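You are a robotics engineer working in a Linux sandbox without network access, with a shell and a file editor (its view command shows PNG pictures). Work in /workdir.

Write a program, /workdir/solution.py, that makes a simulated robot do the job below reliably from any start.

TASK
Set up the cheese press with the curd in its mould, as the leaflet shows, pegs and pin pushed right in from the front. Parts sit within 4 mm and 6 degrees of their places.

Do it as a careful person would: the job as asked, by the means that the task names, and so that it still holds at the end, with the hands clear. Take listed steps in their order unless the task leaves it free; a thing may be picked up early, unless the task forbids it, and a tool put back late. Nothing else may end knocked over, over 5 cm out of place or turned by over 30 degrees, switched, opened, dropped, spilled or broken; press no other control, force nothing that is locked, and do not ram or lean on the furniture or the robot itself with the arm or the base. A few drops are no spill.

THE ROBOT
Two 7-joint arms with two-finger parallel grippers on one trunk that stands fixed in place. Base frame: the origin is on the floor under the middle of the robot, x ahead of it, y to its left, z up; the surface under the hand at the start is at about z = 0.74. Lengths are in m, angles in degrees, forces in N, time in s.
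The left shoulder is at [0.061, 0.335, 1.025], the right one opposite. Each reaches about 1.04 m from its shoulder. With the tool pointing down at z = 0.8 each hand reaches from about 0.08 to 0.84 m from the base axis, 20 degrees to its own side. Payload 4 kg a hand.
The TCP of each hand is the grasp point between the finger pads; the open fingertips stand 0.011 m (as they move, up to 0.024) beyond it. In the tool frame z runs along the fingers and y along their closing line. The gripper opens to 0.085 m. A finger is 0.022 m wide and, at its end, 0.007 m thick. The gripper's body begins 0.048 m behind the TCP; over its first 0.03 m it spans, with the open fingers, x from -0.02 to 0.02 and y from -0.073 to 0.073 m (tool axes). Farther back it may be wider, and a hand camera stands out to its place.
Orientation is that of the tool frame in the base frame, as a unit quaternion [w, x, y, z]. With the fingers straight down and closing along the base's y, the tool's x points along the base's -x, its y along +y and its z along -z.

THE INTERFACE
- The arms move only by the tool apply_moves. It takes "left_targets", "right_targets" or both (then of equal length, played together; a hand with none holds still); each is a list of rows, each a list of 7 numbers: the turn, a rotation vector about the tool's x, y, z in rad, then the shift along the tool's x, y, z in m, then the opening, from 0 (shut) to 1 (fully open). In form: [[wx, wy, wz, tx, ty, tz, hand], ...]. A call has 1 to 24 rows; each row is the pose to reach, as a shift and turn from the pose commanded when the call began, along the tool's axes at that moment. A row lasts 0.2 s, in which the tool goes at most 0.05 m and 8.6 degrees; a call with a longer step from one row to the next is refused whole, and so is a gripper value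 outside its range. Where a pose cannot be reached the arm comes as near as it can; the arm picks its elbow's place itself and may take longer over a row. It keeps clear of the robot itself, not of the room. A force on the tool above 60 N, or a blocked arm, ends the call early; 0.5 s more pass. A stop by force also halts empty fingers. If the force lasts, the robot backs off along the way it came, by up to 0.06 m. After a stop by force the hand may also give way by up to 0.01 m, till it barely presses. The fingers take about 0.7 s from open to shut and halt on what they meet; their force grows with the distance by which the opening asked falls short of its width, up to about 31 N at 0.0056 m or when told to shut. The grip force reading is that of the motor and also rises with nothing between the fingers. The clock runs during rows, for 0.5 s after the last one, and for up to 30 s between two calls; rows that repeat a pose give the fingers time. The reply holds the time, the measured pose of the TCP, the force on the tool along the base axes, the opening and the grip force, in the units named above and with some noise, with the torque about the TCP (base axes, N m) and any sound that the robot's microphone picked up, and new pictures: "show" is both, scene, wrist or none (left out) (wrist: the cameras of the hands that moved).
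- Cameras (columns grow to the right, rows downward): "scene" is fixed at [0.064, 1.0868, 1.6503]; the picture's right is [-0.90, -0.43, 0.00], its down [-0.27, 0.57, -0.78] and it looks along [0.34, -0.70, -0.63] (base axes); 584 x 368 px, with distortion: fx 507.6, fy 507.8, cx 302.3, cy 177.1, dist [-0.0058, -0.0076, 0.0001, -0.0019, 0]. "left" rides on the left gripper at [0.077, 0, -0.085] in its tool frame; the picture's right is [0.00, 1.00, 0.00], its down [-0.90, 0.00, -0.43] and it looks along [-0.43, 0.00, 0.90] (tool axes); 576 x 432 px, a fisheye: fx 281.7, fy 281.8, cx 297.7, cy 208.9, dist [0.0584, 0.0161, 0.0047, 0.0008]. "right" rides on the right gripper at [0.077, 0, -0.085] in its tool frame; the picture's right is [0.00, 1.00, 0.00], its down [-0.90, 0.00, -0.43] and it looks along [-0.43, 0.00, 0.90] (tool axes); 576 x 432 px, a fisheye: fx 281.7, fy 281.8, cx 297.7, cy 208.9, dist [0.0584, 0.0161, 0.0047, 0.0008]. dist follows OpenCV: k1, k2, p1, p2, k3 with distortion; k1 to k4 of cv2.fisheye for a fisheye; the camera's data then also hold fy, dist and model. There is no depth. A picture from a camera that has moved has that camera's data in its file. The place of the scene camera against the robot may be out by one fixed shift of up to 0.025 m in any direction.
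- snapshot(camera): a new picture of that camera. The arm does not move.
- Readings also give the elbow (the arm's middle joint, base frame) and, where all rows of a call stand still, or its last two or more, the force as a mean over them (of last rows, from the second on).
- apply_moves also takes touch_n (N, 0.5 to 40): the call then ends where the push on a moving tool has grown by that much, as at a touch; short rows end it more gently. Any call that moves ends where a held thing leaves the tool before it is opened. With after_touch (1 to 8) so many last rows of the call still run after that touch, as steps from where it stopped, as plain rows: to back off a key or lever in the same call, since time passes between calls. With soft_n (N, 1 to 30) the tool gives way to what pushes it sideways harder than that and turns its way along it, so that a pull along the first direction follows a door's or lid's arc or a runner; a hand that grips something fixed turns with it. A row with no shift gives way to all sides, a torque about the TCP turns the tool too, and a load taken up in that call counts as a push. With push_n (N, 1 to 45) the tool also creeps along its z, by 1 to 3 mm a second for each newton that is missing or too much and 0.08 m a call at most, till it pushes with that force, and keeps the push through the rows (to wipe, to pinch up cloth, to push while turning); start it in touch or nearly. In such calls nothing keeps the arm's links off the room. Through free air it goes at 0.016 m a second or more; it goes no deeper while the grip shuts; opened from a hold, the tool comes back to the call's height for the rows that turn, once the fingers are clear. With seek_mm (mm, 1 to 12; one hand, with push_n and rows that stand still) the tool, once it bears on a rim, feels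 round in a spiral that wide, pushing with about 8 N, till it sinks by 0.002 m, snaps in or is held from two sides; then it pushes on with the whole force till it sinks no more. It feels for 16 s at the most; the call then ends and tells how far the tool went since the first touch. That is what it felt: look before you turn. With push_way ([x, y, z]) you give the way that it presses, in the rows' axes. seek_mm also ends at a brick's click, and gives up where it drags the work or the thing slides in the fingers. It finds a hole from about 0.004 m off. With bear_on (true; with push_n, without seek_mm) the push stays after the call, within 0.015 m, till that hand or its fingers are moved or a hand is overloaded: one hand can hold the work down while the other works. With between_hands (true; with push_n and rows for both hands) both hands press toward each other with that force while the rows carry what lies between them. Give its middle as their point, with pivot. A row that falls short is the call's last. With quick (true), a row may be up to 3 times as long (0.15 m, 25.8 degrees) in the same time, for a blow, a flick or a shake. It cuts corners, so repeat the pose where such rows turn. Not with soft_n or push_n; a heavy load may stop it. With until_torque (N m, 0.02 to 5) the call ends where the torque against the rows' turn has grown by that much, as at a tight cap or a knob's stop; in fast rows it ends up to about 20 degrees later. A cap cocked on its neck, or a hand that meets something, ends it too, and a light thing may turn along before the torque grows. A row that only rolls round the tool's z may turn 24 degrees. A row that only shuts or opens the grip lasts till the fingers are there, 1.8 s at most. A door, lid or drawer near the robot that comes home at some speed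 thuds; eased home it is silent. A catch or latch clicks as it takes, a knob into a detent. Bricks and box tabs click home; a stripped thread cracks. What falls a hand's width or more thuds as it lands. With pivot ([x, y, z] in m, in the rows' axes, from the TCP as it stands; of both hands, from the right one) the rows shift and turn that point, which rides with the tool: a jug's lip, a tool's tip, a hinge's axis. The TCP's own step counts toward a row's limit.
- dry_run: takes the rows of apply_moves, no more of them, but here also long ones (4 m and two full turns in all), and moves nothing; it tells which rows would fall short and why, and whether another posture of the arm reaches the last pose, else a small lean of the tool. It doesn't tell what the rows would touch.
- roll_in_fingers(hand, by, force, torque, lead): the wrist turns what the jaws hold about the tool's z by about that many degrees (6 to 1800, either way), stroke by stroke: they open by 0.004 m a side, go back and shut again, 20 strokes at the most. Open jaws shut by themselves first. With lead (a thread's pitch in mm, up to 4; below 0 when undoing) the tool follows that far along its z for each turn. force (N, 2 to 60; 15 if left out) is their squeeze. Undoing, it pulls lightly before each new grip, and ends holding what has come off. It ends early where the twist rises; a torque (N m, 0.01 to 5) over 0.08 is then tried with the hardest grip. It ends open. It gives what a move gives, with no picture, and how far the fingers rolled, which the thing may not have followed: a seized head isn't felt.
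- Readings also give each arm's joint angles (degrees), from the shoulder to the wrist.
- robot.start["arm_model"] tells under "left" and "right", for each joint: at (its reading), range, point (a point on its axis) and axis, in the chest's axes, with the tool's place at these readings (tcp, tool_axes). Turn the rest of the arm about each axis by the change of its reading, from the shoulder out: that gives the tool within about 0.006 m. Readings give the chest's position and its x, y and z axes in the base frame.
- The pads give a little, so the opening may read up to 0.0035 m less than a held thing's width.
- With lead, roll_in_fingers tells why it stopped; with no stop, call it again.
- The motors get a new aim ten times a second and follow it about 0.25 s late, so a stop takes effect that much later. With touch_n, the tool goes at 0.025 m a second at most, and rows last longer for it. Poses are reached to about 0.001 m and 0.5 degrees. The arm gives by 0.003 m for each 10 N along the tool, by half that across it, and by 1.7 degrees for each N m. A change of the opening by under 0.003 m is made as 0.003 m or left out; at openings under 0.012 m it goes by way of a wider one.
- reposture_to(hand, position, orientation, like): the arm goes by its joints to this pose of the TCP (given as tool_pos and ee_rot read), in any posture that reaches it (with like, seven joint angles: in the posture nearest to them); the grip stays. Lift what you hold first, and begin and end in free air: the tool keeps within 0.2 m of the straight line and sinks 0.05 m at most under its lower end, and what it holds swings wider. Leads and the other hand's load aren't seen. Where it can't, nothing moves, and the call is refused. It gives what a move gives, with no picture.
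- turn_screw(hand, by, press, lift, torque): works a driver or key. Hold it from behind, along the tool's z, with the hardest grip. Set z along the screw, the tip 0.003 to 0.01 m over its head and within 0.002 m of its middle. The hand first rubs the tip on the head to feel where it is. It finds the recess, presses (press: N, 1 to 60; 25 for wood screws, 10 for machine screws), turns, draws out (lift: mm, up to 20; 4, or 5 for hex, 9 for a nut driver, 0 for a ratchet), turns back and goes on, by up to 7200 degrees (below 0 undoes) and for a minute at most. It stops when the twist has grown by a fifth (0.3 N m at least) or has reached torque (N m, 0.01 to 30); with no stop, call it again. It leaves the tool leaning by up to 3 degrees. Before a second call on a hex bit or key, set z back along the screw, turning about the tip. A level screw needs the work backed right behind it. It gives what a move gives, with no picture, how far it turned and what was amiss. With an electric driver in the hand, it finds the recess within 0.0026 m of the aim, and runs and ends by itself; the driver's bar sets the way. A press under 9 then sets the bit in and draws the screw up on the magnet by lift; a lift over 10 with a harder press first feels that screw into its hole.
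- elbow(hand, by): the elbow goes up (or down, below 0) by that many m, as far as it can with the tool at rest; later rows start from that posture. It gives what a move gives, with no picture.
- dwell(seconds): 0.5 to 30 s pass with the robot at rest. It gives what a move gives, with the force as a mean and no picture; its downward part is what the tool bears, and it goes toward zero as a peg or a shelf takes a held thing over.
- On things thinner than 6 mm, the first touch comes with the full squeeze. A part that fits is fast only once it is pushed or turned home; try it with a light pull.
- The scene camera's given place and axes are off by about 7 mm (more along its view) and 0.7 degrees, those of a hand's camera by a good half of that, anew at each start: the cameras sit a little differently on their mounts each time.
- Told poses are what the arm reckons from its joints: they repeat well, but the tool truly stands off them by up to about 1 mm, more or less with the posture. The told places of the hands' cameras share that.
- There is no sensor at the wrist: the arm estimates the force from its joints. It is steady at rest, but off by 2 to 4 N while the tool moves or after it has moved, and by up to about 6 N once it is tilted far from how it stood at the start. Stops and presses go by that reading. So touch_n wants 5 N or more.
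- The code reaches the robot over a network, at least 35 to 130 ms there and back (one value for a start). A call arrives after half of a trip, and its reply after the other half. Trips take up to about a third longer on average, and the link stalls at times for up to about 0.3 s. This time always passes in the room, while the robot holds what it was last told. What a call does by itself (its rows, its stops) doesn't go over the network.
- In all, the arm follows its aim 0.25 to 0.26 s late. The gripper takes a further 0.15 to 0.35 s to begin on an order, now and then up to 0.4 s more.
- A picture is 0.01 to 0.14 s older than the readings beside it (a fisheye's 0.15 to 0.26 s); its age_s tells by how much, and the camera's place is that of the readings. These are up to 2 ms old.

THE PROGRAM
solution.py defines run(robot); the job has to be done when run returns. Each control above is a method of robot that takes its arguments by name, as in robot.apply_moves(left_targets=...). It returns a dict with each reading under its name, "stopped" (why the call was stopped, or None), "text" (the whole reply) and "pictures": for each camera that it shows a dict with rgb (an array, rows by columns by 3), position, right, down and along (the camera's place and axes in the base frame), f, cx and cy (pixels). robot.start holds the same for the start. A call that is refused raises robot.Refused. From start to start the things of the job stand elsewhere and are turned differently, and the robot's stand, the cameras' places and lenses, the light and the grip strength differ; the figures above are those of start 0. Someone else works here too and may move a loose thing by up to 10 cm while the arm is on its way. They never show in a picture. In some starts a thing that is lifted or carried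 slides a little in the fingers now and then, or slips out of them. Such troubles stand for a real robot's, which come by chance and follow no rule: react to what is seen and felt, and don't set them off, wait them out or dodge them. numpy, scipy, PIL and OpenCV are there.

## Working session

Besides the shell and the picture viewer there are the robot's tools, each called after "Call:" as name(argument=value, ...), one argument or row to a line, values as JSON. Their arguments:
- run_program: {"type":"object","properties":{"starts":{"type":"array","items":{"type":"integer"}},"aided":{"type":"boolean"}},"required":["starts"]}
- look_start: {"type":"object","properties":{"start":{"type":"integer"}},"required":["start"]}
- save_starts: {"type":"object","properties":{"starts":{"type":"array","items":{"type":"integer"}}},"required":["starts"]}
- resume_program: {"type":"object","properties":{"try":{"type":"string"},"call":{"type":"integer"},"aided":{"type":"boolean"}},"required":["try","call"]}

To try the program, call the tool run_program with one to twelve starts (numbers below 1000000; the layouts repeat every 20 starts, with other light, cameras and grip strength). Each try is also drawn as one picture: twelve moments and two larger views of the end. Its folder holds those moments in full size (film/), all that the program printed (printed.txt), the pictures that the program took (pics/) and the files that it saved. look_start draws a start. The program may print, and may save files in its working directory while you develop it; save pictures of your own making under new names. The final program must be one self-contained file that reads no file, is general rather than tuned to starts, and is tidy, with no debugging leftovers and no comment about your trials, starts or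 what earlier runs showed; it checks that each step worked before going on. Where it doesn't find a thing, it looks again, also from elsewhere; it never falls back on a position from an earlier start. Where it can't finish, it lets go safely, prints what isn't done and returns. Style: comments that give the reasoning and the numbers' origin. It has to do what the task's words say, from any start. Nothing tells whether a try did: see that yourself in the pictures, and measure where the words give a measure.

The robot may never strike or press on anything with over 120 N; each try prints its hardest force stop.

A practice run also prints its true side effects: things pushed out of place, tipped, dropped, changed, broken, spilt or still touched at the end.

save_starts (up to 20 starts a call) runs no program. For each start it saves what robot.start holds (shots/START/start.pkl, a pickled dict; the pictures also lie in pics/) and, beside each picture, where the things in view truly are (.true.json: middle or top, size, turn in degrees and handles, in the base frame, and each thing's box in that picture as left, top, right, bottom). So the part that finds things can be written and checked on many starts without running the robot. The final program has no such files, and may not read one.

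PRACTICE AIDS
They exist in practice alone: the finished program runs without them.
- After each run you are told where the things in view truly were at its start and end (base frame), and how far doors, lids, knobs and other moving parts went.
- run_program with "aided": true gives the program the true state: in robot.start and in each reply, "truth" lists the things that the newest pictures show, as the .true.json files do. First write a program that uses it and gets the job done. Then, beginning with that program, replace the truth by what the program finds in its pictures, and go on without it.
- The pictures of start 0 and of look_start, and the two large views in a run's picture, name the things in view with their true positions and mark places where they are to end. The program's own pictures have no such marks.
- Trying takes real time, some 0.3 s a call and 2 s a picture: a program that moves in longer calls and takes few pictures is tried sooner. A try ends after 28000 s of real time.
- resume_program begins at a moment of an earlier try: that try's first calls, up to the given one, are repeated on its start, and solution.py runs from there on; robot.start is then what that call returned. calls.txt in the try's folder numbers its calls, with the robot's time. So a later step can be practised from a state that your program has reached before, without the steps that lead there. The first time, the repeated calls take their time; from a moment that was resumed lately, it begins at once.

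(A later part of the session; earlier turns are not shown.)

```bash
cd /workdir && cat src/h_skill.py
```

```text
# ---------------------------------------------------------------- keeping track of things

class Watcher(Bench):
    """Keeps the believed poses up to date from each new picture."""

    def place_of(self, kind):
        return Place(kind, next(b for k, b in self.things.items() if k.name == kind.on), kind.seat)

    def track(self, views, body):
        """Brings the pose of a loose thing up to date; False if it is no longer about there."""
        others, before = self.bodies(body), body.T
        if refit(views, body, on_table(body, 2, 2, 0.7), on_table(body, 8, 10), others) > SURE:
            return True
        body.T = before
        middle = carry(before, body.shape.middle)[:2]
        found = find(views, body.kind, [b for b in others if body not in b.chain()],
                     np.array([middle - 0.14, middle + 0.14]))
        if found:
            body.T = found.T
        return bool(found)

    def look(self, arm):
        """Takes a picture, and follows up on anything near that somebody has moved."""
        view = arm.look()
        for body in self.bodies(self.things.get(LEAFLET)):
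            if (not body.parent and length(carry(view.pose_of(body), body.shape.middle)) < 0.2 + body.shape.radius
                    and view.shown(body, self.bodies()) > 0.5 and support([view], body, self.bodies(body)) < 0.25):
                self.track([view], body)
        return view

    def refit_press(self, views, on):
        """Refits the frame, and the part on it that takes the next one, as these pictures show them."""
        frame = self.things[FRAME]
        frame.T = shift(*frame.T[:2, 3], TABLE_Z) @ turn("z", heading(frame.T[:3, 0]))
        refit(views, frame, spread(1, 1, 0.7, 0.03, 0.03, 0.08), spread(6, 6, 0, 0, 0, 3), self.bodies(frame))
        if on is not frame:
            doubt = spread(0.7, 0.7, 0.3, 0.2, 0.2, 0 if on.kind.round else 0.5)
            fit([(view, on) for view in views], {on: doubt}, self.bodies(on), (3, 2, 2))

    def check_hold(self, arm, view, hidden=False):
        """Finds how the part sits in the fingers now. A part that is partly `hidden` may match poorly."""
        body, others = arm.held, self.bodies(arm.held)

        def attempt(span, doubt):
            body.T = arm.hold
            if span is not None:
                lock_on([view], body, spread_in(np.eye(4), body.T, span), others)
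            fit([(view, body)], {body: spread_in(np.eye(4), body.T, doubt)}, others, (4, 3, 2, 2))
            return support([view], body, others), body.T

        # One picture tells little about depth, so the simplest story that fits it is believed:
        # the part has stayed, or has slid along the fingers, or has moved anyhow between the pads.
        score, T = attempt(None, spread(0.5, 0.2, 0.5, 0.5, 0.7, 0.3))
        for enough, span, doubt in ((0.75, spread(0, 0, 13), spread(0.5, 0.2, 1.5, 0.7, 1, 0.3)),
                                    (SURE, spread(10, 0, 10, 0, 15, 0), spread(2, 0.2, 2, 1, 2, 0.3))):
            if score < enough:
                found = attempt(span, doubt)
                if found[0] > max(score + 0.1, SURE):
                    score, T = found
                    arm.hold = T
        body.T = T
        if score < 0.3 and arm.width < arm.opening + 1:    # nothing to see, and nothing that halts the fingers
            self.things.pop(body.kind)
            self.last_seen, arm.held = carry(body.world, body.shape.middle), None
            raise Trouble(f"the {body.kind.name} has slipped out of the fingers")
        if score < 0.2 and not hidden:
            raise Trouble(f"the {body.kind.name} has shifted in the fingers")

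    def seen_at(self, views, body, place):
        """Whether the pictures show a part at or near its place; it then has the pose that they show."""
        body.T, body.parent, others = place.T, place.on, self.bodies(body)
        if not place.on:
            return self.track(views, body)
        self.refit_press(views, place.on)
        if body.kind.backing:                          # it may stand out by any amount
            body.T = place.T @ at(-14)
            lock_on(views, body, spread(16, 0.5, 0.5), others)
        if body.kind is CURD:                          # it has no sharp edges, and no room to sit askew
            return paint(views, body, others, TAN) > 0.3
        about = np.where(abs(place.own_way) * (body.kind.round or body.kind.alike is SQUARE), 0, 1)
        return (refit(views, body, spread(1, 1, 1, *about), spread(5, 5, 5, *5 * about), others) > 0.35
                and paint(views, body, others) > 0.08)

    def is_home(self, kind):
        """Whether a part was last seen in its seat, well within the 4 mm and 6 degrees allowed."""
        body = self.things.get(kind)
        if not body or not body.parent or not body.parent.kind:
            return False
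        return any(length(carry(body.T, body.shape.middle) - carry(kind.seat @ s, body.shape.middle)) < 2.5 * MM
                   and gap(body.T, kind.seat @ s)[1] < 4 for s in kind.alike)

    def search(self, kind):
        """Looks for a part that isn't where it should be: in its seat, near where it was last seen,
        then all over the table. It may lie on the frame's base, and any way up."""
        seat, views = self.place_of(kind), []
        self.things.pop(kind, None)
        frame, below = self.things[FRAME], (*self.last_seen[:2], TABLE_Z)
        for look in (lambda: self.look_at(below), lambda: self.look_at(seat.world[:3, 3]),
                     lambda: self.look_round(STATIONS), lambda: self.look_round(SECOND_STATIONS)):
            views += look()
            body = Body(kind.shape, kind=kind)
            if not self.seen_at(views, body, seat):
                body = (find(views, kind, self.bodies(), rests=kind.rests)
                        or find(views, kind, self.bodies(frame), rests=[at(z=BASE_Z) @ rest for rest in kind.rests]))
            if body:
                self.things[kind] = body
                return
        raise Trouble(f"the {kind.name} is nowhere to be seen")


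# ---------------------------------------------------------------- taking and putting

TOUCH = 7.0            # N: the force reading wanders by up to 4 N while the arm moves
NUDGES = (0, 0), (0, 1.2), (0, -1.2), (1.2, 0), (-1.2, 0)      # mm across the way in, tried when a part sticks


class Fitter(Watcher):
    """Takes parts and puts them in place, looking before and after each move that matters."""

    def hover(self, arm, body, grasp):
        """Brings the open hand above a part, wherever that is by now; returns the grasp's pose on it."""
        for _ in range(4):
            _, k = easiest_pick(arm, self.room(arm, body), body, grasp)
            if k is None:
                raise NoWay(f"the {arm.side} hand can't get at the {body.kind.name}")
            in_part = body.kind.alike[k] @ grasp.T
            T = body.world @ in_part
            self.travel(arm, moved(T, UP * hover_height(body, T)))
            view = self.look(arm)
            if body.parent:
                self.refit_press([view], body)
            elif not self.track([view], body):
                self.last_seen = self.things.pop(body.kind).T[:3, 3]
                raise Trouble(f"the {body.kind.name} is no longer where it was")
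            if gap(T, body.world @ in_part)[0] < 0.008:
                return in_part, view
        raise Trouble(f"the {body.kind.name} doesn't stay in one place")

    def take(self, arm, body, grasp):
        """Grips a part and lifts it; one that sits askew in the press is drawn out the way it went in."""
        self.park(self.other(arm))
        arm.set_fingers(approach_opening(grasp.width))
        in_part, view = self.hover(arm, body, grasp)
        T = body.world @ in_part
        above = moved(T, UP * hover_height(body, T))
        seat = body.parent and self.place_of(body.kind)
        arm.move(above)
        try:
            stopped = arm.move(T, 0.004, touch_n=TOUCH)
            views, others = [view, arm.look()], self.bodies(body)
            fit([(v, body) for v in views], {body: on_table(body, 1.5, 1.5, 0.7)}, others, (3, 2, 2))
            if stopped or support(views[1:], body, others) < 0.3:
                raise Trouble(f"the fingers didn't get round the {body.kind.name}")
            arm.move(body.world @ in_part)
            self.grip(arm, body, grasp, in_part)
            if seat:
                arm.withdraw(-seat.way, moved(T, -seat.way * seat.standoff))
        finally:
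            arm.withdraw(UP, above)
        self.check_hold(arm, arm.look())

    def grip(self, arm, body, grasp, in_part):
        if body.kind is CURD:
            # It pushes back by about 0.65 N for each mm under 50.5. 2 N carry its 75 g with a good
            # margin and leave no dent. The fingers make no steps under 3 mm, so each try starts wider.
            for opening in (48.5, 47.5):
                arm.set_fingers(56)
                arm.set_fingers(opening)
                if arm.reply[arm.side + "_grasp_force"] > 1.7:
                    break
            body.shape = curd_shape(arm.width)
        else:
            arm.set_fingers(grasp.width - 8)           # 5.6 mm short gives the full force
            if not -5 < arm.width - grasp.width < 3:
                width = arm.width
                arm.set_fingers(approach_opening(grasp.width))
                raise Trouble(f"the fingers closed to {width:.0f} mm on the {body.kind.name}")
        # The pads centre and square the part; along them it stays where it was.
        error = twist(inv(body.world @ in_part) @ arm.hand.T) * (1, 0, 1, 0, 1, 0)
        body.T, body.parent = inv(grasp.T @ untwist(error)), arm.hand
        arm.held, arm.hold, arm.grasp = body, body.T, grasp

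    def sight(self, arm, place, hidden=False):
        """One picture of both the held part and its place, so that the camera's own errors cancel."""
        view = self.look(arm)
        self.check_hold(arm, view, hidden)
        if place.on:
            self.refit_press([view], place.on)

    def bring(self, arm, place):
        """Carries the held part to where its way in begins; returns the place, turned to suit the hand."""
        body = arm.held
        for _ in range(4):
            _, k = easiest_put(arm, self.room(arm), place, inv(body.T), arm.grasp.width)
            if k is None:
                raise NoWay(f"the {arm.side} hand can't bring the {body.kind.name} to its place")
            turned = Place(body.kind, place.on, place.T @ body.kind.alike[k])
            self.travel(arm, turned.tool(body, turned.standoff))
            self.sight(arm, turned)
            if gap(arm.aim, turned.tool(body, turned.standoff))[0] < 0.01:
                return turned
        raise Trouble(f"the {body.kind.name} can't be lined up")

    def insert(self, arm, place, nudge):
        """Lines the held part up by sight and slides it in; returns whether it got there."""
        body = arm.held
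        side = unit(np.cross(place.way, UP if abs(place.way[2]) < 0.5 else place.world[:3, 0]))
        aside = np.array(nudge) * MM @ [side, np.cross(side, place.way)]
        for _ in range(3 if place.on else 0):
            arm.move(place.tool(body, place.travel))
            self.sight(arm, place)
            if gap(arm.aim, place.tool(body, place.travel))[0] < 1.2 * MM:
                break
        arm.move(moved(place.tool(body, place.travel), aside))
        tight = place.on and body.kind.backing
        for _ in range(2):                             # a second time if the part has slid back on the way
            end = place.drop(inv(body.T), arm.grasp.width) or -place.push
            stopped = arm.move(moved(place.tool(body, end), aside), 0.001 if tight else 0.002, touch_n=TOUCH)
            self.sight(arm, place, hidden=True)
            short = (place.tool(body, max(end, 0)) - arm.hand.T)[:3, 3] @ place.way
            if stopped or tight or short < 2 * MM:
                break
        if tight and short >= 4 * MM:
            # It has either missed the hole or bound early. A light pull tells: then the press comes along.
            arm.move(moved(arm.aim, -place.way * 5 * MM), 0.002)
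            self.sight(arm, place, hidden=True)
            short = (place.tool(body, end) - arm.hand.T)[:3, 3] @ place.way
            return short < 8 * MM
        # After a touch the hand gives way by about 1.5 mm; a part that sits on a rim is 5 mm short or more.
        return short < 4 * MM

    def put(self, arm, place):
        """Puts the held part in its place, lets go and looks where it really is."""
        body, place = arm.held, self.bring(arm, place)
        outside = place.tool(body, place.standoff)
        try:
            for nudge in NUDGES if place.on else NUDGES[:1]:
                if self.insert(arm, place, nudge):
                    break
                arm.withdraw(-place.way, place.tool(body, place.travel))
            else:
                raise Trouble(f"the {body.kind.name} doesn't go in")
            arm.set_fingers(release_opening(arm.grasp.width))
            body.shape, body.T, body.parent, arm.held = body.kind.shape, place.T, place.on, None
        finally:
            arm.withdraw(-place.way, outside)
        self.confirm(arm, body, place, sure=not body.kind.backing)

    def confirm(self, arm, body, place, sure=True):
        """Looks where a part has come to rest, and from two more sides if that isn't as expected."""
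        views = [arm.look()]
        if not self.seen_at(views, body, place) or (sure and place.on and not self.is_home(body.kind)):
            if not self.seen_at(views + self.look_at(place.world[:3, 3]), body, place):
                self.last_seen = self.things.pop(body.kind).world[:3, 3]
                raise Trouble(f"the {body.kind.name} isn't where it was put")

    def squeeze_home(self, body):
        """Pegs and pin take 10 N or so, and the press tips over at 8 N. So they are not pushed: the
        fingers span the head and the back of the press, and squeeze."""
        kind, seat = body.kind, self.place_of(body.kind)
        home = kind.backing - kind.shape.lo[0] / MM    # the opening at which it is right in
        width = home - (inv(seat.T) @ body.T)[0, 3] / MM
        # First squarely, until its tip meets the back pad; then 3.5 mm clear of the tip.
        stages = [(0, kind.shape.hi[0] / MM - kind.backing + home), (PAD + 3.5, home)]
        room = self.room(self.arms[0], alone=True)

        def cost(arm, lean, flip, limit):
            poses = [(seat.world @ clamp(kind, w, lean, flip, aside), w) for aside, w in ((0, width), stages[1])]
            return sum(easiest(arm, room, T[None], -0.05 * T[:3, 2], release_opening(w), 0, limit)[0] for T, w in poses)

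        _, arm, lean, flip = cheapest([(abs(lean) / 25, arm, lean, flip) for lean in (20, -20, 35, -35, 50, -50)
                                       for arm in self.arms for flip in BOTH_WAYS], cost)
        if not arm:
            raise NoWay(f"no hand can span the {kind.name}")
        self.park(self.other(arm))
        arm.set_fingers(width + 12)
        T = seat.world @ clamp(kind, width, lean, flip, 0)
        self.travel(arm, moved(T, -0.05 * T[:3, 2]))
        self.refit_press([self.look(arm)], seat.on)
        try:
            for aside, least in stages:
                if arm.move(seat.world @ clamp(kind, width, lean, flip, aside), 0.004, touch_n=TOUCH):
                    raise Trouble(f"the fingers didn't get round the {kind.name}")
                # The fingers close on their middle, so the hand follows by half of each step.
                gain = np.inf
                while gain > 0.7 and width > least - 2:
                    arm.opening = width - 10
                    arm.follow([seat.world @ clamp(kind, max(width - 4, least), lean, flip, aside)] * 5)
                    gain, width = width - arm.width, arm.width
                arm.set_fingers(width + 12)
                self.refit_press([arm.look()], seat.on)
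        finally:
            arm.withdraw(-T[:3, 2], moved(T, -0.05 * T[:3, 2]))
        self.confirm(arm, body, seat)

    def set_down(self, arm):
        """Frees a hand by laying its part on the table."""
        body, room = arm.held, self.room(arm)
        self.check_hold(arm, arm.look(), hidden=True)
        _, place = cheapest(
            sorted(table_places(body, room), key=lambda option: option[0]),
            lambda place, limit: easiest_put(arm, room, place, inv(body.T), arm.grasp.width, limit)[0])
        if not place:
            raise NoWay(f"there is no room to lay the {body.kind.name} down")
        self.put(arm, place)

    def advance(self, kind):
        """One move that brings a part nearer to its seat, or into it."""
        for arm in self.arms:
            if arm.held:
                self.set_down(arm)
        if kind not in self.things:
            return self.search(kind)
        body = self.things[kind]
        if body.parent and kind.backing:
            return self.squeeze_home(body)
        arm, grasp, place = next_move(body, self.place_of(kind), self.room(self.arms[0], body, alone=True),
                                      self.arms, self.arms)
        self.take(arm, body, grasp)
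        self.put(arm, place)

    def fit_part(self, kind):
        for _ in range(8):
            try:
                self.advance(kind)
            except Trouble as trouble:
                print(f"Trying again: {trouble}.")
            if self.is_home(kind):
                return
        raise Trouble(f"the {kind.name} couldn't be fitted")
```

```bash
cd /workdir && cat src/e_arm.py src/f_bench.py
```

```text
# ---------------------------------------------------------------- moving

class Trouble(Exception):
    """A step didn't go as planned; the message says how."""


class NoWay(Trouble):
    """No way was found to make a move; nothing has moved."""


UPPER_ARM, FOREARM, WRIST_TO_TCP = 0.4208, 0.3143, 0.3095      # from the robot's arm model


def swing_and_yaw(T):
    """A tool orientation as its lean from straight down (rotation vector) and its yaw."""
    swing = unit(np.cross(-UP, T[:3, 2])) * np.radians(angle_between(-UP, T[:3, 2]))
    return swing, heading((spin(-swing) @ T)[:3, 1]) - 90


def between(A, B, laps=0, step=0.04, turn_step=7.5, least=0):
    """Poses from A (left out) to B, in steps that one row may take. `laps` adds whole turns."""
    (swing_a, yaw_a), (swing_b, yaw_b) = swing_and_yaw(A), swing_and_yaw(B)
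    yaw = (yaw_b - yaw_a + 180) % 360 - 180 + 360 * laps
    angle = abs(yaw) + np.degrees(length(swing_b - swing_a))
    n = int(max(gap(A, B)[0] / step, angle / turn_step, least)) + 1
    return [shift(*(A + s * (B - A))[:3, 3]) @ spin(swing_a + s * (swing_b - swing_a))
            @ turn("z", yaw_a + s * yaw) @ DOWN for s in np.arange(1, n + 1) / n]


class Arm:
    """One arm: its reach, its latest readings and the calls that move it."""

    def __init__(self, robot, side):
        self.robot, self.side = robot, side
        self.sign = 1 if side == "left" else -1
        self.shoulder = np.add(robot.start["chest position"], robot.start["arm_model"][side]["point"][1])
        self.hand, self.mount = Body(), Body(T=MOUNT)
        self.home = shift(0.36, 0.52 * self.sign, 1.12) @ turn("z", 180) @ DOWN    # above the table's near corner
        self.held = self.hold = self.grasp = None      # the part in the hand, its pose there, and the Grasp
        self.read(robot.start)
        self.aim, self.opening = self.hand.T, self.width

    def read(self, reply):
        w, x, y, z = reply[self.side + "_ee_rot"]
        self.hand.T = shift(*reply[self.side + "_tool_pos"]) @ spin(Rotation.from_quat([x, y, z, w]).as_rotvec())
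        self.width = reply[self.side + "_grip_width"] / MM
        self.last_joint = self.sign * reply[self.side + "_joint angles"][6]
        self.reply = reply

    def posture(self, T):
        """For tool poses: the wrist's span from the shoulder and its three angles, with the elbow up."""
        x, y, z, tcp = np.moveaxis(T[..., :3, :], -1, 0)
        reach = tcp - WRIST_TO_TCP * z - self.shoulder
        span, line = length(reach), unit(reach)
        up = unit(UP - line * line[..., 2:])
        along = (UPPER_ARM ** 2 - FOREARM ** 2 + span ** 2)[..., None] / (2 * span[..., None])
        forearm = reach - along * line - np.sqrt(np.maximum(UPPER_ARM ** 2 - along ** 2, 0)) * up
        hinge = np.cross(forearm, z)
        roll = np.degrees(np.arctan2(-dot(hinge, x), -dot(hinge, y)))
        return span, angle_between(np.cross(up, line), hinge), angle_between(forearm, z), roll

    def strain(self, T):
        """0 for a pose well inside the joints' ranges, 1 at the usable limit, more beyond."""
        span, sideways, bend, roll = self.posture(T)
        # The limits: a span of 0.243 to 0.735 m, 117 degrees of bend, 175 of roll.
        # Near no bend the wrist is singular.
        return np.max([0 * span, (span - 0.64) / 0.086, (0.32 - span) / 0.06, (bend - 95) / 18, (30 - bend) / 20,
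                       (sideways - 90) / 40, (abs(roll) - 140) / 29], axis=0)

    def can_follow(self, poses):
        """Whether a path stays in reach, and the last joint never has to pass its end."""
        span, _, bend, roll = self.posture(np.array([self.aim, *poses]))
        roll = abs(np.degrees(np.unwrap(np.radians([self.last_joint, *roll]))))
        return (within(np.c_[span, bend][1:], (min(0.25, span[0]), 6), (max(0.731, span[0]), max(116, bend[0]))).all()
                and roll[2:].max() < max(176, roll[1] + 8) and roll[-1] < 176)

    def rows(self, poses):
        rows, last = [], np.zeros(3)
        for T in poses:
            six = twist(inv(self.aim) @ T)
            # Past half a turn, the rotation vector has to keep growing instead of flipping over.
            last = min(six[3:], six[3:] - 2 * np.pi * unit(six[3:]), key=lambda v: length(v - last))
            rows.append([*map(float, last), *map(float, six[:3]), min(self.opening / OPEN, 1.0)])
        return rows

    def robot_agrees(self, poses):
        """Asks the robot, which also knows where its own body and its other arm are."""
        picked = [poses[int(k)] for k in np.unique(np.linspace(0, len(poses) - 1, 24).round())]
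        try:
            return "fall short" not in self.robot.dry_run(**{self.side + "_targets": self.rows(picked)})["text"]
        except self.robot.Refused:
            return False

    def follow(self, poses, **options):
        """Runs through the poses; returns why the robot stopped, or None."""
        while poses:
            chunk, poses = poses[:22], poses[22:]
            self.read(self.robot.apply_moves(**{self.side + "_targets": self.rows(chunk)}, **options))
            stopped = self.reply["stopped"]
            distance, angle = gap(self.hand.T, chunk[-1])
            if not stopped and (distance > 0.012 or angle > 4):
                stopped = "the arm fell short"
            self.aim = self.hand.T if stopped else chunk[-1]
            if stopped:
                return stopped
        return None

    def move(self, T, step=0.02, **options):
        """Goes straight to a pose, `step` a row; returns whether the hand was stopped short of it."""
        stopped = self.follow(between(self.aim, T, step=step, turn_step=5), **options)
        if stopped and "left the tool" in stopped:     # the next look tells whether it really did
            stopped = self.follow(between(self.aim, T, step=step, turn_step=5), **options)
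        return bool(stopped)

    def withdraw(self, direction, T):
        """Goes straight along `direction` until it is level with the pose T."""
        distance = (T - self.aim)[:3, 3] @ direction
        if distance > MM:
            self.move(moved(self.aim, direction * distance), 0.006)

    def unwind(self):
        """Goes home by the joints, into the posture that `posture` reckons with."""
        # On the way the hand may sink by 0.05 m; from this height it still clears the press.
        self.move(moved(self.aim, UP * max(1.1 - self.aim[2, 3], 0)))
        x, y, z, w = Rotation.from_matrix(self.home[:3, :3]).as_quat()
        with suppress(self.robot.Refused):
            self.read(self.robot.reposture_to(hand=self.side, position=self.home[:3, 3].tolist(),
                                              orientation=[w, x, y, z], like=[-20, 5, 10, 88, 0, 87, 34]))
        self.aim = self.hand.T

    def set_fingers(self, opening):
        self.opening = float(np.clip(opening, 0, OPEN))
        self.follow([self.aim] * 2)

    def look(self):
        """A picture, taken once the arm has settled: it is up to 0.26 s older than the readings."""
        self.follow([self.aim] * 3, show="wrist")
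        view = View(self.reply["pictures"][self.side], self)
        self.aim = self.hand.T = view.tool           # later moves count from where the hand really is
        return view


# ---------------------------------------------------------------- keeping clear

TIGHT, ROOMY = 6 * MM, 20 * MM                 # the least gap allowed, and the gap kept when passing
ROBOT_X = 0.15                                 # the arms' columns and the mast end about here


class Room:
    """What a moving hand could run into, as a cloud of points."""

    def __init__(self, bodies):
        self.points = np.vstack([carry(b.world, b.shape.skin) for b in bodies])

    def gap(self, shape, T, table=True):
        corners = carry(T, shape.corners)
        low, high = corners.min(axis=0), corners.max(axis=0)
        near = self.points[within(self.points, low - ROOMY, high + ROOMY)]
        least = shape.distances(carry(inv(T), near), ROOMY).min(initial=ROOMY)
        return min(least, max(low[2] - TABLE_Z, 0)) if table else least

    @cached_property
    def spots(self):
        """Spots (x, y) in the middle of the table, the roomiest first and a hand's width apart."""
        grid = np.array(list(itertools.product(np.arange(0.36, 0.67, 0.03), np.arange(-0.42, 0.43, 0.03))))
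        space, kept = cKDTree(self.points[:, :2]).query(grid)[0], []
        for k in np.argsort(-space):
            if space[k] > 0.04 and all(length(grid[k] - spot) > 0.085 for spot in kept):
                kept.append(grid[k])
        return kept

    def round_hand(self, T, opening, held=None):
        """The gap round a hand. Fingertips and the held part are known exactly, so they count 5 mm more."""
        tips, rest = hand_shapes(round(opening))
        gaps = [self.gap(tips, T, table=False) + 5 * MM, self.gap(rest, T)]
        if held:
            gaps += [self.gap(held.shape, T @ held.T) + 5 * MM,
                     carry(T @ held.T, held.shape.corners)[:, 0].min() - ROBOT_X]
        return min(gaps)


def routes(arm, A, B):
    """Paths from A to B: up, across and down, turning either way round. The low and direct ones
    come first, then those that bulge out toward the middle of the arm's space, or anywhere."""
    def raised(T, height):
        T = moved(T, UP * max(height - T[2, 3], 0))
        inward = unit((arm.shoulder - T[:3, 3] + WRIST_TO_TCP * T[:3, 2]) * (1, 1, 0))
        return moved(T, 1.2 * inward * max(arm.posture(T)[0] - 0.725, 0))    # draw in where the arm is too short

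    chance, middle = np.random.default_rng(0), np.array([0.45, 0.25 * arm.sign, 1.15])
    heights = np.arange(min(A[2, 3], B[2, 3]), 1.2, 0.025)
    plans = [(h, h, middle, share) for share in (0, 0.6) for h in heights]
    plans += [(*chance.choice(heights, 2), middle + chance.uniform(-1, 1, 3) * (0.2, 0.3, 0.15), 1) for _ in range(150)]
    step = 0.03 if arm.held else 0.04
    for up, down, via, share in plans:
        A2, B2 = raised(A, up), raised(B, down)
        aside = share * (via - (A2 + B2)[:3, 3] / 2)
        for laps in (0, 1, -1):
            across = between(A2, B2, laps, step / (1 + share), least=int(length(aside) * 160))
            across = [moved(T, aside * np.sin(np.pi * (k + 1) / len(across))) for k, T in enumerate(across)]
            # The arm lags behind its aim; a repeated pose keeps it from cutting the corner.
            yield between(A, A2, 0, step) + [A2] + across + [B2] + between(B2, B, 0, step)


def viewpoint(target, distance, yaw, tilt):
    """The tool pose that shows `target` in the upper part of the picture, clear of the fingers."""
    T = turn("z", yaw) @ turn("y", tilt) @ DOWN
    sight = T @ MOUNT @ turn("x", 12)
    return moved(T, np.asarray(target) - sight[:3, 3] - distance * sight[:3, 2])


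# ---------------------------------------------------------------- the workplace

# Large and distinct things are sought first; what is found is masked out for the rest.
SEARCH_ORDER = [FRAME, LEAFLET, LEVER, BAR, LINER, CUP, FOLLOWER, CURD, SAUCER, MOULD, LARGE, PAN,
                PLUNGER, SMALL, PIN, *PEGS]
# Spots (x, y), with the hand's yaw and tilt, that cover the left half of the table; mirrored for the right.
STATIONS = (0.40, 0.44, 70, 10), (0.52, 0.08, 90, 22), (0.66, 0.2, 180, 25), (0.54, 0.3, 270, 2)
SECOND_STATIONS = (0.33, 0.15, 40, 5), (0.62, 0.48, 150, 20), (0.36, 0.35, 220, 10), (0.6, 0.0, 300, -5)


class Bench:
    """The two arms, and where everything is believed to be."""

    def __init__(self, robot):
        self.arms = [Arm(robot, side) for side in HANDS]
        self.things = {}
        self.last_seen = np.array([0.5, 0, TABLE_Z])    # where a missing part is sought first
        self.first_views = [View(robot.start["pictures"][arm.side], arm) for arm in self.arms]

    def other(self, arm):
        return self.arms[arm is self.arms[0]]

    def bodies(self, *but):
        return [b for b in self.things.values() if b not in but]

    def room(self, arm, *but, alone=False):
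        """Everything in the way of an arm; `alone` leaves out the other hand, which will make way."""
        other = self.other(arm)
        hand = [Body(shape, parent=other.hand) for shape in hand_shapes(round(other.width))]
        bodies = self.bodies(arm.held, *but) + ([] if alone else hand)
        return Room(bodies or [Body(PADS)])

    def travel(self, arm, goal):
        """Moves through free air by the first route that is in reach and clear of everything."""
        room, start = self.room(arm), arm.aim
        opening = max(arm.width, arm.opening)
        floor = min(TIGHT, *(room.round_hand(T, opening, arm.held) for T in (start, goal))) - 0.5 * MM

        def clear(T):
            # Straight above either end a narrow gap will do; further out it has to be wide.
            away = min(length((T - end)[:2, 3]) + gap(T, end)[1] * 1.5 * MM for end in (start, goal))
            return room.round_hand(T, opening, arm.held) >= min(floor + 0.3 * away, ROOMY)

        usable = (poses for poses in routes(arm, start, goal) if arm.can_follow(poses) and all(map(clear, poses)))
        for poses in itertools.islice(usable, 8):
            if len(poses) < 8 or arm.robot_agrees(poses):
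                stopped = arm.follow(poses)
                if stopped:
                    raise Trouble(f"the {arm.side} arm was stopped on its way: {stopped}")
                return
        raise NoWay(f"the {arm.side} arm has no clear way")

    def park(self, arm):
        if gap(arm.aim, arm.home)[0] > 0.01:
            self.travel(arm, arm.home)

    def look_at(self, target, count=2):
        """Close pictures of a spot from different sides, taken by a free hand."""
        poses = np.array([viewpoint(target, distance, yaw, tilt) for distance in (0.24, 0.32)
                          for tilt in (0, 20) for yaw in range(0, 360, 30)])
        free = [arm for arm in self.arms if not arm.held]
        arm, views = min(free, key=lambda arm: arm.strain(poses).clip(0, 1).sum()), []
        self.park(self.other(arm))
        room, strains = self.room(arm), arm.strain(poses)
        for k in np.argsort(strains.round(1), kind="stable"):
            if (len(views) < count and strains[k] < 1 and all(gap(poses[k], view.tool)[1] > 70 for view in views)
                    and room.round_hand(poses[k], OPEN) >= ROOMY):
                with suppress(NoWay):
                    self.travel(arm, poses[k])
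                    views.append(arm.look())
        return views

    def look_round(self, stations):
        views = []
        for arm in self.arms[::-1]:
            self.park(self.other(arm))
            for x, y, yaw, tilt in stations:
                with suppress(NoWay):
                    self.travel(arm, viewpoint((x, y * arm.sign, TABLE_Z), 0.43, yaw * arm.sign, tilt))
                    views.append(arm.look())
        return views

    def calibrate(self, views):
        """Finds how the cameras really sit: by the open pads, which are fixed to the hand, and by
        the frame, which has to stay in one place as the hands turn round it."""
        frame, sightings = self.things.get(FRAME), []
        for arm in self.arms:
            own, pads = [v for v in views if v.hand is arm.hand], Body(PADS, parent=arm.hand)
            if not frame:
                arm.mount.T = MOUNT
                lock_on(own, pads, spread_in(MOUNT, np.eye(4), spread(13, 13, 20)))
                arm.mount.T, pads.T = inv(pads.T) @ MOUNT, np.eye(4)
            sightings += [(v, b) for v in own for b in (pads, frame) if b]
        loose = {arm.mount: spread(4, 4, 6, 0.5, 0.5, 0.5) for arm in self.arms}
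        priors = dict.fromkeys(loose, MOUNT)
        fit(sightings, {**loose, frame: on_table(frame, 10, 3, 0.3)} if frame else loose, priors=priors)

    def survey(self):
        """Finds everything on the table, looking again from elsewhere for what is missing."""
        for arm in self.arms:
            arm.unwind()
        views = self.first_views + self.look_round(STATIONS)
        self.calibrate(views)
        for stations in (SECOND_STATIONS, STATIONS, None):
            for kind in SEARCH_ORDER:
                body = kind not in self.things and find(views, kind, self.bodies())
                if body:
                    self.things[kind] = body
                    if kind is FRAME:
                        self.calibrate(views)
            missing = [kind.name for kind in SEARCH_ORDER if kind not in self.things and kind is not SAUCER]
            if not missing or not stations:
                break
            print("Looking again for:", ", ".join(missing))
            views = views[-8:] + self.look_round(stations)
        if FRAME not in self.things:
            raise Trouble("the frame is nowhere to be seen")
```

```bash
cd /workdir && cat lg.py hooks/log.py hooks/few.py mkresume.py build.py hooks/squeeze.py tmp/t8.py; ls; ls hooks tmp | head -100
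```

```text
"""python3 lg.py RUN [idx ...] [-s scale] [-b] : list looks or draw overlays (after state; -b before) to tmp/a.png"""
from off import *
from prog import *
ALL={k.name:k for k in [FRAME,SAUCER,LEAFLET]+STEPS}
def folder(r): return sorted(glob.glob(f'/workdir/runs/{r}*'))[0] if not str(r).startswith('/') else r
def load_log(r):
    D=pickle.load(open(folder(r)+'/log.pkl','rb'))
    for p in list(D['start']['pictures'].values())+[e['pic'] for e in D['log']]: p['rgb']=cv2.imdecode(p['rgb'],1)
    return D
def restore(f,s):
    f.things={ALL[n]:Body(ALL[n].shape,T.copy(),None,ALL[n]) for n,(T,p) in s['things'].items()}
    hands={a.side:a.hand for a in f.arms}
    for n,(T,p) in s['things'].items(): f.things[ALL[n]].parent=hands.get(p) or (f.things[ALL[p]] if p else None)
    for a in f.arms:
        d=s['arms'][a.side]; a.mount.T,a.hand.T,a.aim,a.opening,a.width=d['mount'],d['hand'],d['aim'],d['opening'],d['width']
        a.hold=d.get('hold')
        a.held=d['held'] and f.things[ALL[d['held']]]
        if d['held']=='curd': a.held.shape=curd_shape(a.width)
        if d['grasp']: a.grasp=Grasp.__new__(Grasp); a.grasp.__dict__.update(d['grasp'])
def fitter(D): return Fitter(types.SimpleNamespace(start=D['start']))
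def view_of(f,e):
    a=f.arms[e['side']=='right']; keep=a.hand.T,a.width; a.read(e['reply']); v=View(e['pic'],a); a.hand.T,a.width=keep; return v
def at_look(D,i,when='before'):
    f=fitter(D); e=D['log'][i]; restore(f,e[when]); return f,f.arms[e['side']=='right'],view_of(f,e)
if __name__=='__main__':
    args=sys.argv[1:]; scale=1; when='after'; crop=None; raw=False
    if '-s' in args: k=args.index('-s'); scale=float(args[k+1]); del args[k:k+2]
    if '-c' in args: k=args.index('-c'); crop=list(map(int,args[k+1].split(','))); del args[k:k+2]
    if '-b' in args: args.remove('-b'); when='before'
    if '-r' in args: args.remove('-r'); raw=True
    D=load_log(args[0])
    if len(args)==1:
        last=None
        for i,e in enumerate(D['log']):
            if e['step']!=last: print(f"\n{e['step']}:",end=' '); last=e['step']
            print(f"{i}{e['side'][0]}@{e['call']}:{e['who'].split('<')[0]}",end=' ')
        print()
    else:
        ims=[]
        for i in map(int,args[1:]):
            f,a,v=at_look(D,i,when); bs=f.bodies()
            im=overlay(v,[] if raw else bs,bs,scale,[(0,0,255) if b is a.held else (0,255,0) for b in bs])
            if crop: im=im[int(crop[1]*scale):int(crop[3]*scale),int(crop[0]*scale):int(crop[2]*scale)].copy()
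            cv2.putText(im,f"{i} {D['log'][i]['who'].split('<')[0]}",(4,14),0,0.5,(255,255,0),1); ims.append(im)
        grid(ims,max(1,min(len(ims),int(1800/ims[0].shape[1]))),'/workdir/tmp/a.png')
def residuals(v,bodies,others,scale=2,gain=6,reach=3):
    im=(np.clip(cv2.resize(v.rgb[:,:,::-1],None,fx=scale,fy=scale,interpolation=cv2.INTER_CUBIC)/255.,0,1)**0.7*255).astype(np.uint8)
    for b in bodies:
        _,uv,n=v.edges_of(b,others)
        if not len(uv): continue
        off,con=v.search(uv,n,reach)
        for p,d,o,c in zip(uv,n,off,con):
            q=(p+0.5)*scale-0.5; col=(0,255,0) if c>6 else (0,200,255) if c>3 else (255,0,0)
            cv2.circle(im,tuple(np.round(q).astype(int)),1,col,-1)
            if c>3: cv2.line(im,tuple(np.round(q).astype(int)),tuple(np.round(q+d*o*scale*gain).astype(int)),(0,0,255),1)
    return im


# ======================= development hook: logging and checkpoints
import pickle, time, traceback, base64, zlib
np.set_printoptions(precision=1, suppress=True, linewidth=200)
_ALL = {k.name: k for k in [FRAME, SAUCER, LEAFLET] + STEPS}
_LOG, _CALLS, _T0 = [], [0], time.time()


def _state(f):
    def pname(p):
        return None if p is None else p.kind.name if p.kind else next(a.side for a in f.arms if a.hand is p)
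    return dict(things={k.name: (b.T.copy(), pname(b.parent)) for k, b in f.things.items()},
                arms={a.side: dict(mount=a.mount.T.copy(), hand=a.hand.T.copy(), aim=a.aim.copy(), opening=a.opening,
                                   width=a.width, hold=a.hold, held=a.held and a.held.kind.name,
                                   grasp=a.grasp and dict(a.grasp.__dict__)) for a in f.arms})


def _restore(f, s):
    f.things = {_ALL[n]: Body(_ALL[n].shape, T, None, _ALL[n]) for n, (T, p) in s['things'].items()}
    hands = {a.side: a.hand for a in f.arms}
    for n, (T, p) in s['things'].items():
        f.things[_ALL[n]].parent = hands.get(p) or (f.things[_ALL[p]] if p else None)
    for a in f.arms:
        d = s['arms'][a.side]
        a.mount.T, a.hand.T, a.aim, a.opening, a.width = d['mount'], d['hand'], d['aim'], d['opening'], d['width']
        a.hold = d.get('hold')
        a.held = d['held'] and f.things[_ALL[d['held']]]
        if d['grasp']:
            a.grasp = Grasp.__new__(Grasp); a.grasp.__dict__.update(d['grasp'])


class _Robot:
    def __init__(self, robot, start):
        self._r, self.start, self.Refused = robot, start, robot.Refused
        self.trace = open('trace.txt', 'w')

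    def __getattr__(self, name):
        def call(**kw):
            _CALLS[0] += 1
            r = getattr(self._r, name)(**kw)
            side = 'left' if 'left_targets' in kw else 'right' if 'right_targets' in kw else kw.get('hand')
            if name == 'dry_run':
                if 'fall short' in r['text']:
                    print(_CALLS[0], 'dry', r['text'][:300], file=self.trace)
            elif side:
                rows = kw.get(side + '_targets', [[0] * 7])
                who = '<'.join(fr.name for fr in traceback.extract_stack()[-3:-7:-1])
                print(_CALLS[0], f"t={r['time_s']:.0f}", side[0], who, len(rows), np.array(rows[-1][3:6]) * 1e3,
                      {k: v for k, v in kw.items() if 'targets' not in k} or '', 'pos', np.array(r[side + '_tool_pos']) * 1e3, 'F', r[side + '_force'],
                      'w', round(r[side + '_grip_width'] * 1e3, 1), 'g', r[side + '_grasp_force'], r['stopped'] or '',
                      [l for l in r['text'].splitlines() if 'sound' in l.lower() or 'hear' in l.lower()] or '', file=self.trace, flush=True)
            return r
        return call


_FITTER = []
_init, _armlook = Fitter.__init__, Arm.look


def _finit(self, robot):
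    _init(self, robot); _FITTER.append(self)


def _look(arm):
    f = _FITTER[0]
    if _LOG and 'after' not in _LOG[-1]:
        _LOG[-1]['after'] = _state(f)
    view = _armlook(arm)
    pic = dict(arm.reply['pictures'][arm.side]); pic['rgb'] = cv2.imencode('.png', np.asarray(pic['rgb']))[1]
    _LOG.append(dict(call=_CALLS[0], side=arm.side, pic=pic, before=_state(f), who='<'.join(fr.name for fr in traceback.extract_stack()[-2:-6:-1] if fr.name != 'look'),
                     step=_STEP[0], reply={k: v for k, v in arm.reply.items() if k != 'pictures'}))
    return view


_follow = Arm.follow


def _afollow(arm, poses, **o):
    if _LOG and 'after' not in _LOG[-1]:
        _LOG[-1]['after'] = _state(_FITTER[0])
    return _follow(arm, poses, **o)


_STEP, _MARKS, _fit_part = ['survey'], {}, Fitter.fit_part


def _fit(self, kind, *a):
    _STEP[0] = kind.name
    _MARKS.setdefault(kind.name, (_CALLS[0], _state(self)))
    print(f'\n[{kind.name} c{_CALLS[0]} L{len(_LOG)}]', end=' ')
    return _fit_part(self, kind, *a)


def _six(T):
    return '(' + ' '.join(f'{v:.1f}' for v in twist(T) * [1e3, 1e3, 1e3, 57.3, 57.3, 57.3]).replace('-0.0', '0').replace('0.0', '0') + ')'


_take, _hold, _seen, _insert = Fitter.take, Watcher.check_hold, Watcher.seen_at, Fitter.insert


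def _dtake(self, arm, body, grasp):
    print(f'{arm.side[0]}{body.kind.grasps.index(grasp)}', end=' ')
    return _take(self, arm, body, grasp)


def _dhold(self, arm, view, hidden=False):
    body, before = arm.held, arm.hold
    try:
        _hold(self, arm, view, hidden)
    finally:
        s = support([view], body, self.bodies(body))
        c = np.array([0, 0, 0.012]); D = body.T @ inv(before); D[:3, 3] = carry(D, c) - c
        if arm.hold is not before or s < 0.45 or length(D[:3, 3]) > 0.001:
            print(f"L{len(_LOG) - 1}{'SLID' if arm.hold is not before else 'hold'}{_six(D)}{s:.2f}", end=' ')


def _dseen(self, views, body, place):
    ok = _seen(self, views, body, place)
    o = self.bodies(body)
    print(f"seen{'' if ok else '-NOT'}{_six(inv(place.T) @ body.T)}{support(views, body, o):.2f}/{paint(views, body, o):.2f}", end=' ')
    return ok


def _dinsert(self, arm, place, nudge):
    ok = _insert(self, arm, place, nudge)
    print(f"in{'' if ok else '-NOT'}:{(place.tool(arm.held, 0) - arm.hand.T)[:3, 3] @ place.way * 1e3:.1f}", end=' ')
    return ok


Fitter.take, Watcher.check_hold, Watcher.seen_at, Fitter.insert = _dtake, _dhold, _dseen, _dinsert
Fitter.__init__, Arm.look, Arm.follow, Fitter.fit_part = _finit, _look, _afollow, _fit
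_run = run
RESUME = None


def run(robot):
    start = dict(robot.start)
    if RESUME:
        first, _CALLS[0], name, state = pickle.loads(zlib.decompress(base64.b64decode(RESUME)))
        start = {**first, **start, 'pictures': {s: dict(p, rgb=np.zeros((432, 576, 3), np.uint8)) for s, p in first['pictures'].items()}}
        Fitter.survey = lambda self: _restore(self, state)
        del STEPS[:[k.name for k in STEPS].index(name)]
    try:
        _run(_Robot(robot, start))
    except SystemExit:
        pass
    except Exception:
        print(" < ".join(f"{f.name}:{f.lineno}" for f in traceback.extract_tb(__import__("sys").exc_info()[2])[::-1]))
        print(traceback.format_exc().splitlines()[-1])
    finally:
        if _LOG and 'after' not in _LOG[-1]:
            _LOG[-1]['after'] = _state(_FITTER[0])
        start['pictures'] = {s: dict(p, rgb=cv2.imencode('.png', np.asarray(p['rgb']))[1]) for s, p in start['pictures'].items() if s != 'scene'}
        pickle.dump(dict(start=start, log=_LOG, marks=_MARKS, end=_state(_FITTER[0])), open('log.pkl', 'wb'))
        print(f'\n[end call {_CALLS[0]} {time.time() - _T0:.0f}s]')

_advance, _N = Fitter.advance, {}
def _few(self, kind):
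    _N[kind] = _N.get(kind, 0) + 1
    if _N[kind] > 3:
        raise SystemExit
    return _advance(self, kind)
Fitter.advance = _few
"""python3 mkresume.py RUN 'step name' [hook ...] : builds solution.py to go on from that step of a logged run"""
import sys,pickle,glob,zlib,base64,os
run=sorted(glob.glob(f'/workdir/runs/{sys.argv[1]}*'))[0]; D=pickle.load(open(run+'/log.pkl','rb'))
name=next(k for k in D['marks'] if k.startswith(sys.argv[2])); call,state=D['marks'][name]
first=dict(D['start'],pictures={s:dict(p,rgb=0) for s,p in D['start']['pictures'].items()})
open('/workdir/hooks/resume.py','w').write(f"\nRESUME = {base64.b64encode(zlib.compress(pickle.dumps((first,call,name,state)))).decode()!r}\n")
os.system('python3 build.py hooks/log.py hooks/resume.py '+' '.join(sys.argv[3:])); print(os.path.basename(run),'call',call)
"""python3 build.py [hook.py ...] [-o out]: concatenates src/*.py (and dev hooks) into solution.py"""
import glob, sys
args=sys.argv[1:]; out='solution.py'
if '-o' in args: k=args.index('-o'); out=args[k+1]; del args[k:k+2]
text=''.join(open(f).read() for f in sorted(glob.glob('/workdir/src/*.py'))+args)
compile(text,out,'exec'); open('/workdir/'+out,'w').write(text); print(out,len(text.splitlines()),'lines')

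def _exp(self, kind):
    body = self.things[kind]
    seat = self.place_of(kind)
    arm, grasp, place = next_move(body, seat, self.room(self.arms[0], body, alone=True), self.arms, self.arms)
    self.take(arm, body, grasp)
    place = self.bring(arm, place)
    self.insert(arm, place, (0, 0))
    arm.set_fingers(24)
    body.attach(place.on); arm.held = None
    arm.withdraw(UP, moved(arm.aim, UP * 0.04))
    v = arm.look()
    self.refit_press([v], place.on)
    print(refit([v], body, spread(2, 1, 1, 0, 2, 2), spread(5, 3, 3, 0, 10, 10), self.bodies(body)), _six(inv(place.T) @ body.T))
    # squeeze pose: closing along the peg
    S = seat.world
    back = 34.2
    width0 = back + 19.7 - twist(inv(place.T) @ body.T)[0] * 1e3
    best = None
    for a in self.arms:
        for lean in (35, -35, 45, -45):
            for flip in (0, 180):
                g = lambda w, lean=lean, flip=flip: S @ at(back - w / 2, 0, -8) @ turn('z', 90) @ turn('y', -lean) @ turn('z', flip) @ DOWN @ at(z=-tip_reach(w))
                T = g(width0)
                c = a.strain(T) + abs(lean) / 100; sp = self.room(a, alone=True).round_hand(T, 85)
                if sp > 0.004 and (best is None or c < best[0]):
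                    best = c, a, g, lean, flip, sp
    c, a, g, lean, flip, sp = best
    print('squeeze', a.side, lean, flip, round(c, 2), sp, width0)
    self.park(self.other(a))
    if a is arm:
        a.withdraw(UP, moved(a.aim, UP * 0.05))
    a.set_fingers(85)
    T = g(width0); out = -T[:3, 2]
    self.travel(a, moved(T, out * 0.05))
    self.refit_press([a.look()], place.on); S = seat.world
    a.move(g(width0), 0.004, touch_n=7); a.look()
    for k in range(12):
        w = min(a.width, width0)
        a.opening = w - (4 if k < 10 else 9)
        a.follow([g(w - 1.5)] * 4)
        print(f"ask {a.opening:.1f} w {a.width:.1f} g {a.reply[a.side + '_grasp_force']} F {a.reply[a.side + '_force']}", [l for l in a.reply['text'].splitlines() if 'heard' in l])
    a.look()
    a.set_fingers(a.width + 12)
    a.move(moved(a.aim, out * 0.05), 0.006); a.look()
    raise SystemExit

Fitter.advance = _exp
from off import *
from prog import *
def bench_for(n):
    L=pickle.load(open(survey_file(n),'rb')); st=dict(L[0][2],pictures={s:p for s,p,_ in L[:2]})
    b=Bench(types.SimpleNamespace(start=st)); mounts,bs=pickle.load(open(f'tmp/world{n}.pkl','rb'))
    for k,T in bs: b.things[KINDS[k]]=Body(KINDS[k].shape,T,None,KINDS[k])
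    for a in b.arms: a.aim=a.home
    return b
def moves(b,kind):
    body=b.things[kind]; seat=Place(kind,b.things[KINDS[kind.on]],kind.seat); out=[]; t0=time.time()
    room=b.room(b.arms[0],body,alone=True)
    for hop in range(4):
        try: arm,g,place=next_move(body,seat,room,b.arms,b.arms)
        except NoWay as e: out.append('XX('+str(e)+')'); break
        p=easiest_pick(arm,room,body,g)[0]; q,k=easiest_put(arm,room,place,g.T,g.width)
        out.append(f"{arm.side[0]}{kind.grasps.index(g)}:{p:.1f}+{q:.1f}")
        if place is seat: break
        body.T=place.T
    body.T,body.parent=seat.T,seat.on
    dt=time.time()-t0
    return '>'.join(out)+(f'[{dt:.0f}s]' if dt>3 else '')
if __name__=='__main__':
  for n in map(int,sys.argv[1:]):
    b=bench_for(n); line=f'{n:2d}'
    for kind in STEPS:
        line+=f" {kind.name.split()[-1][:4] if kind not in(LARGE,SMALL) else kind.name[:3]} "+moves(b,kind)
    print(line,flush=True)
base0.py
build.py
bundle.py
dev.py
ed.py
fit1.py
fit2.py
fit3.py
fit4.py
fit5.py
fit6.py
hooks
lg.py
mkresume.py
montage.py
off.py
pics
runs
sheet.py
shots
solution.py
src
start0
tmp
hooks:
curd.py
few.py
log.py
resume.py
squeeze.py
survey0.py
track.py

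tmp:
a.png
b.png
b1.py
b2.py
b3.py
c1.py
cal7.pkl
e1.py
e2.py
e3.py
e4.py
e5.py
fits.pkl
frame.pkl
frame2.pkl
framep.pkl
m.png
m2.png
n1.py
o1.txt
o2.txt
p1.py
prof
prog.py
s1.py
src_ctx4
t1.py
t10.py
t11.py
t12.py
t2.py
t3.py
t4.py
t5.py
t6.py
t7.py
t8.py
t9.py
world0.pkl
world1.pkl
world10.pkl
world11.pkl
world12.pkl
world13.pkl
world14.pkl
world15.pkl
world16.pkl
world17.pkl
world18.pkl
world19.pkl
world2.pkl
world3.pkl
world4.pkl
world5.pkl
world6.pkl
world7.pkl
world8.pkl
world9.pkl
```

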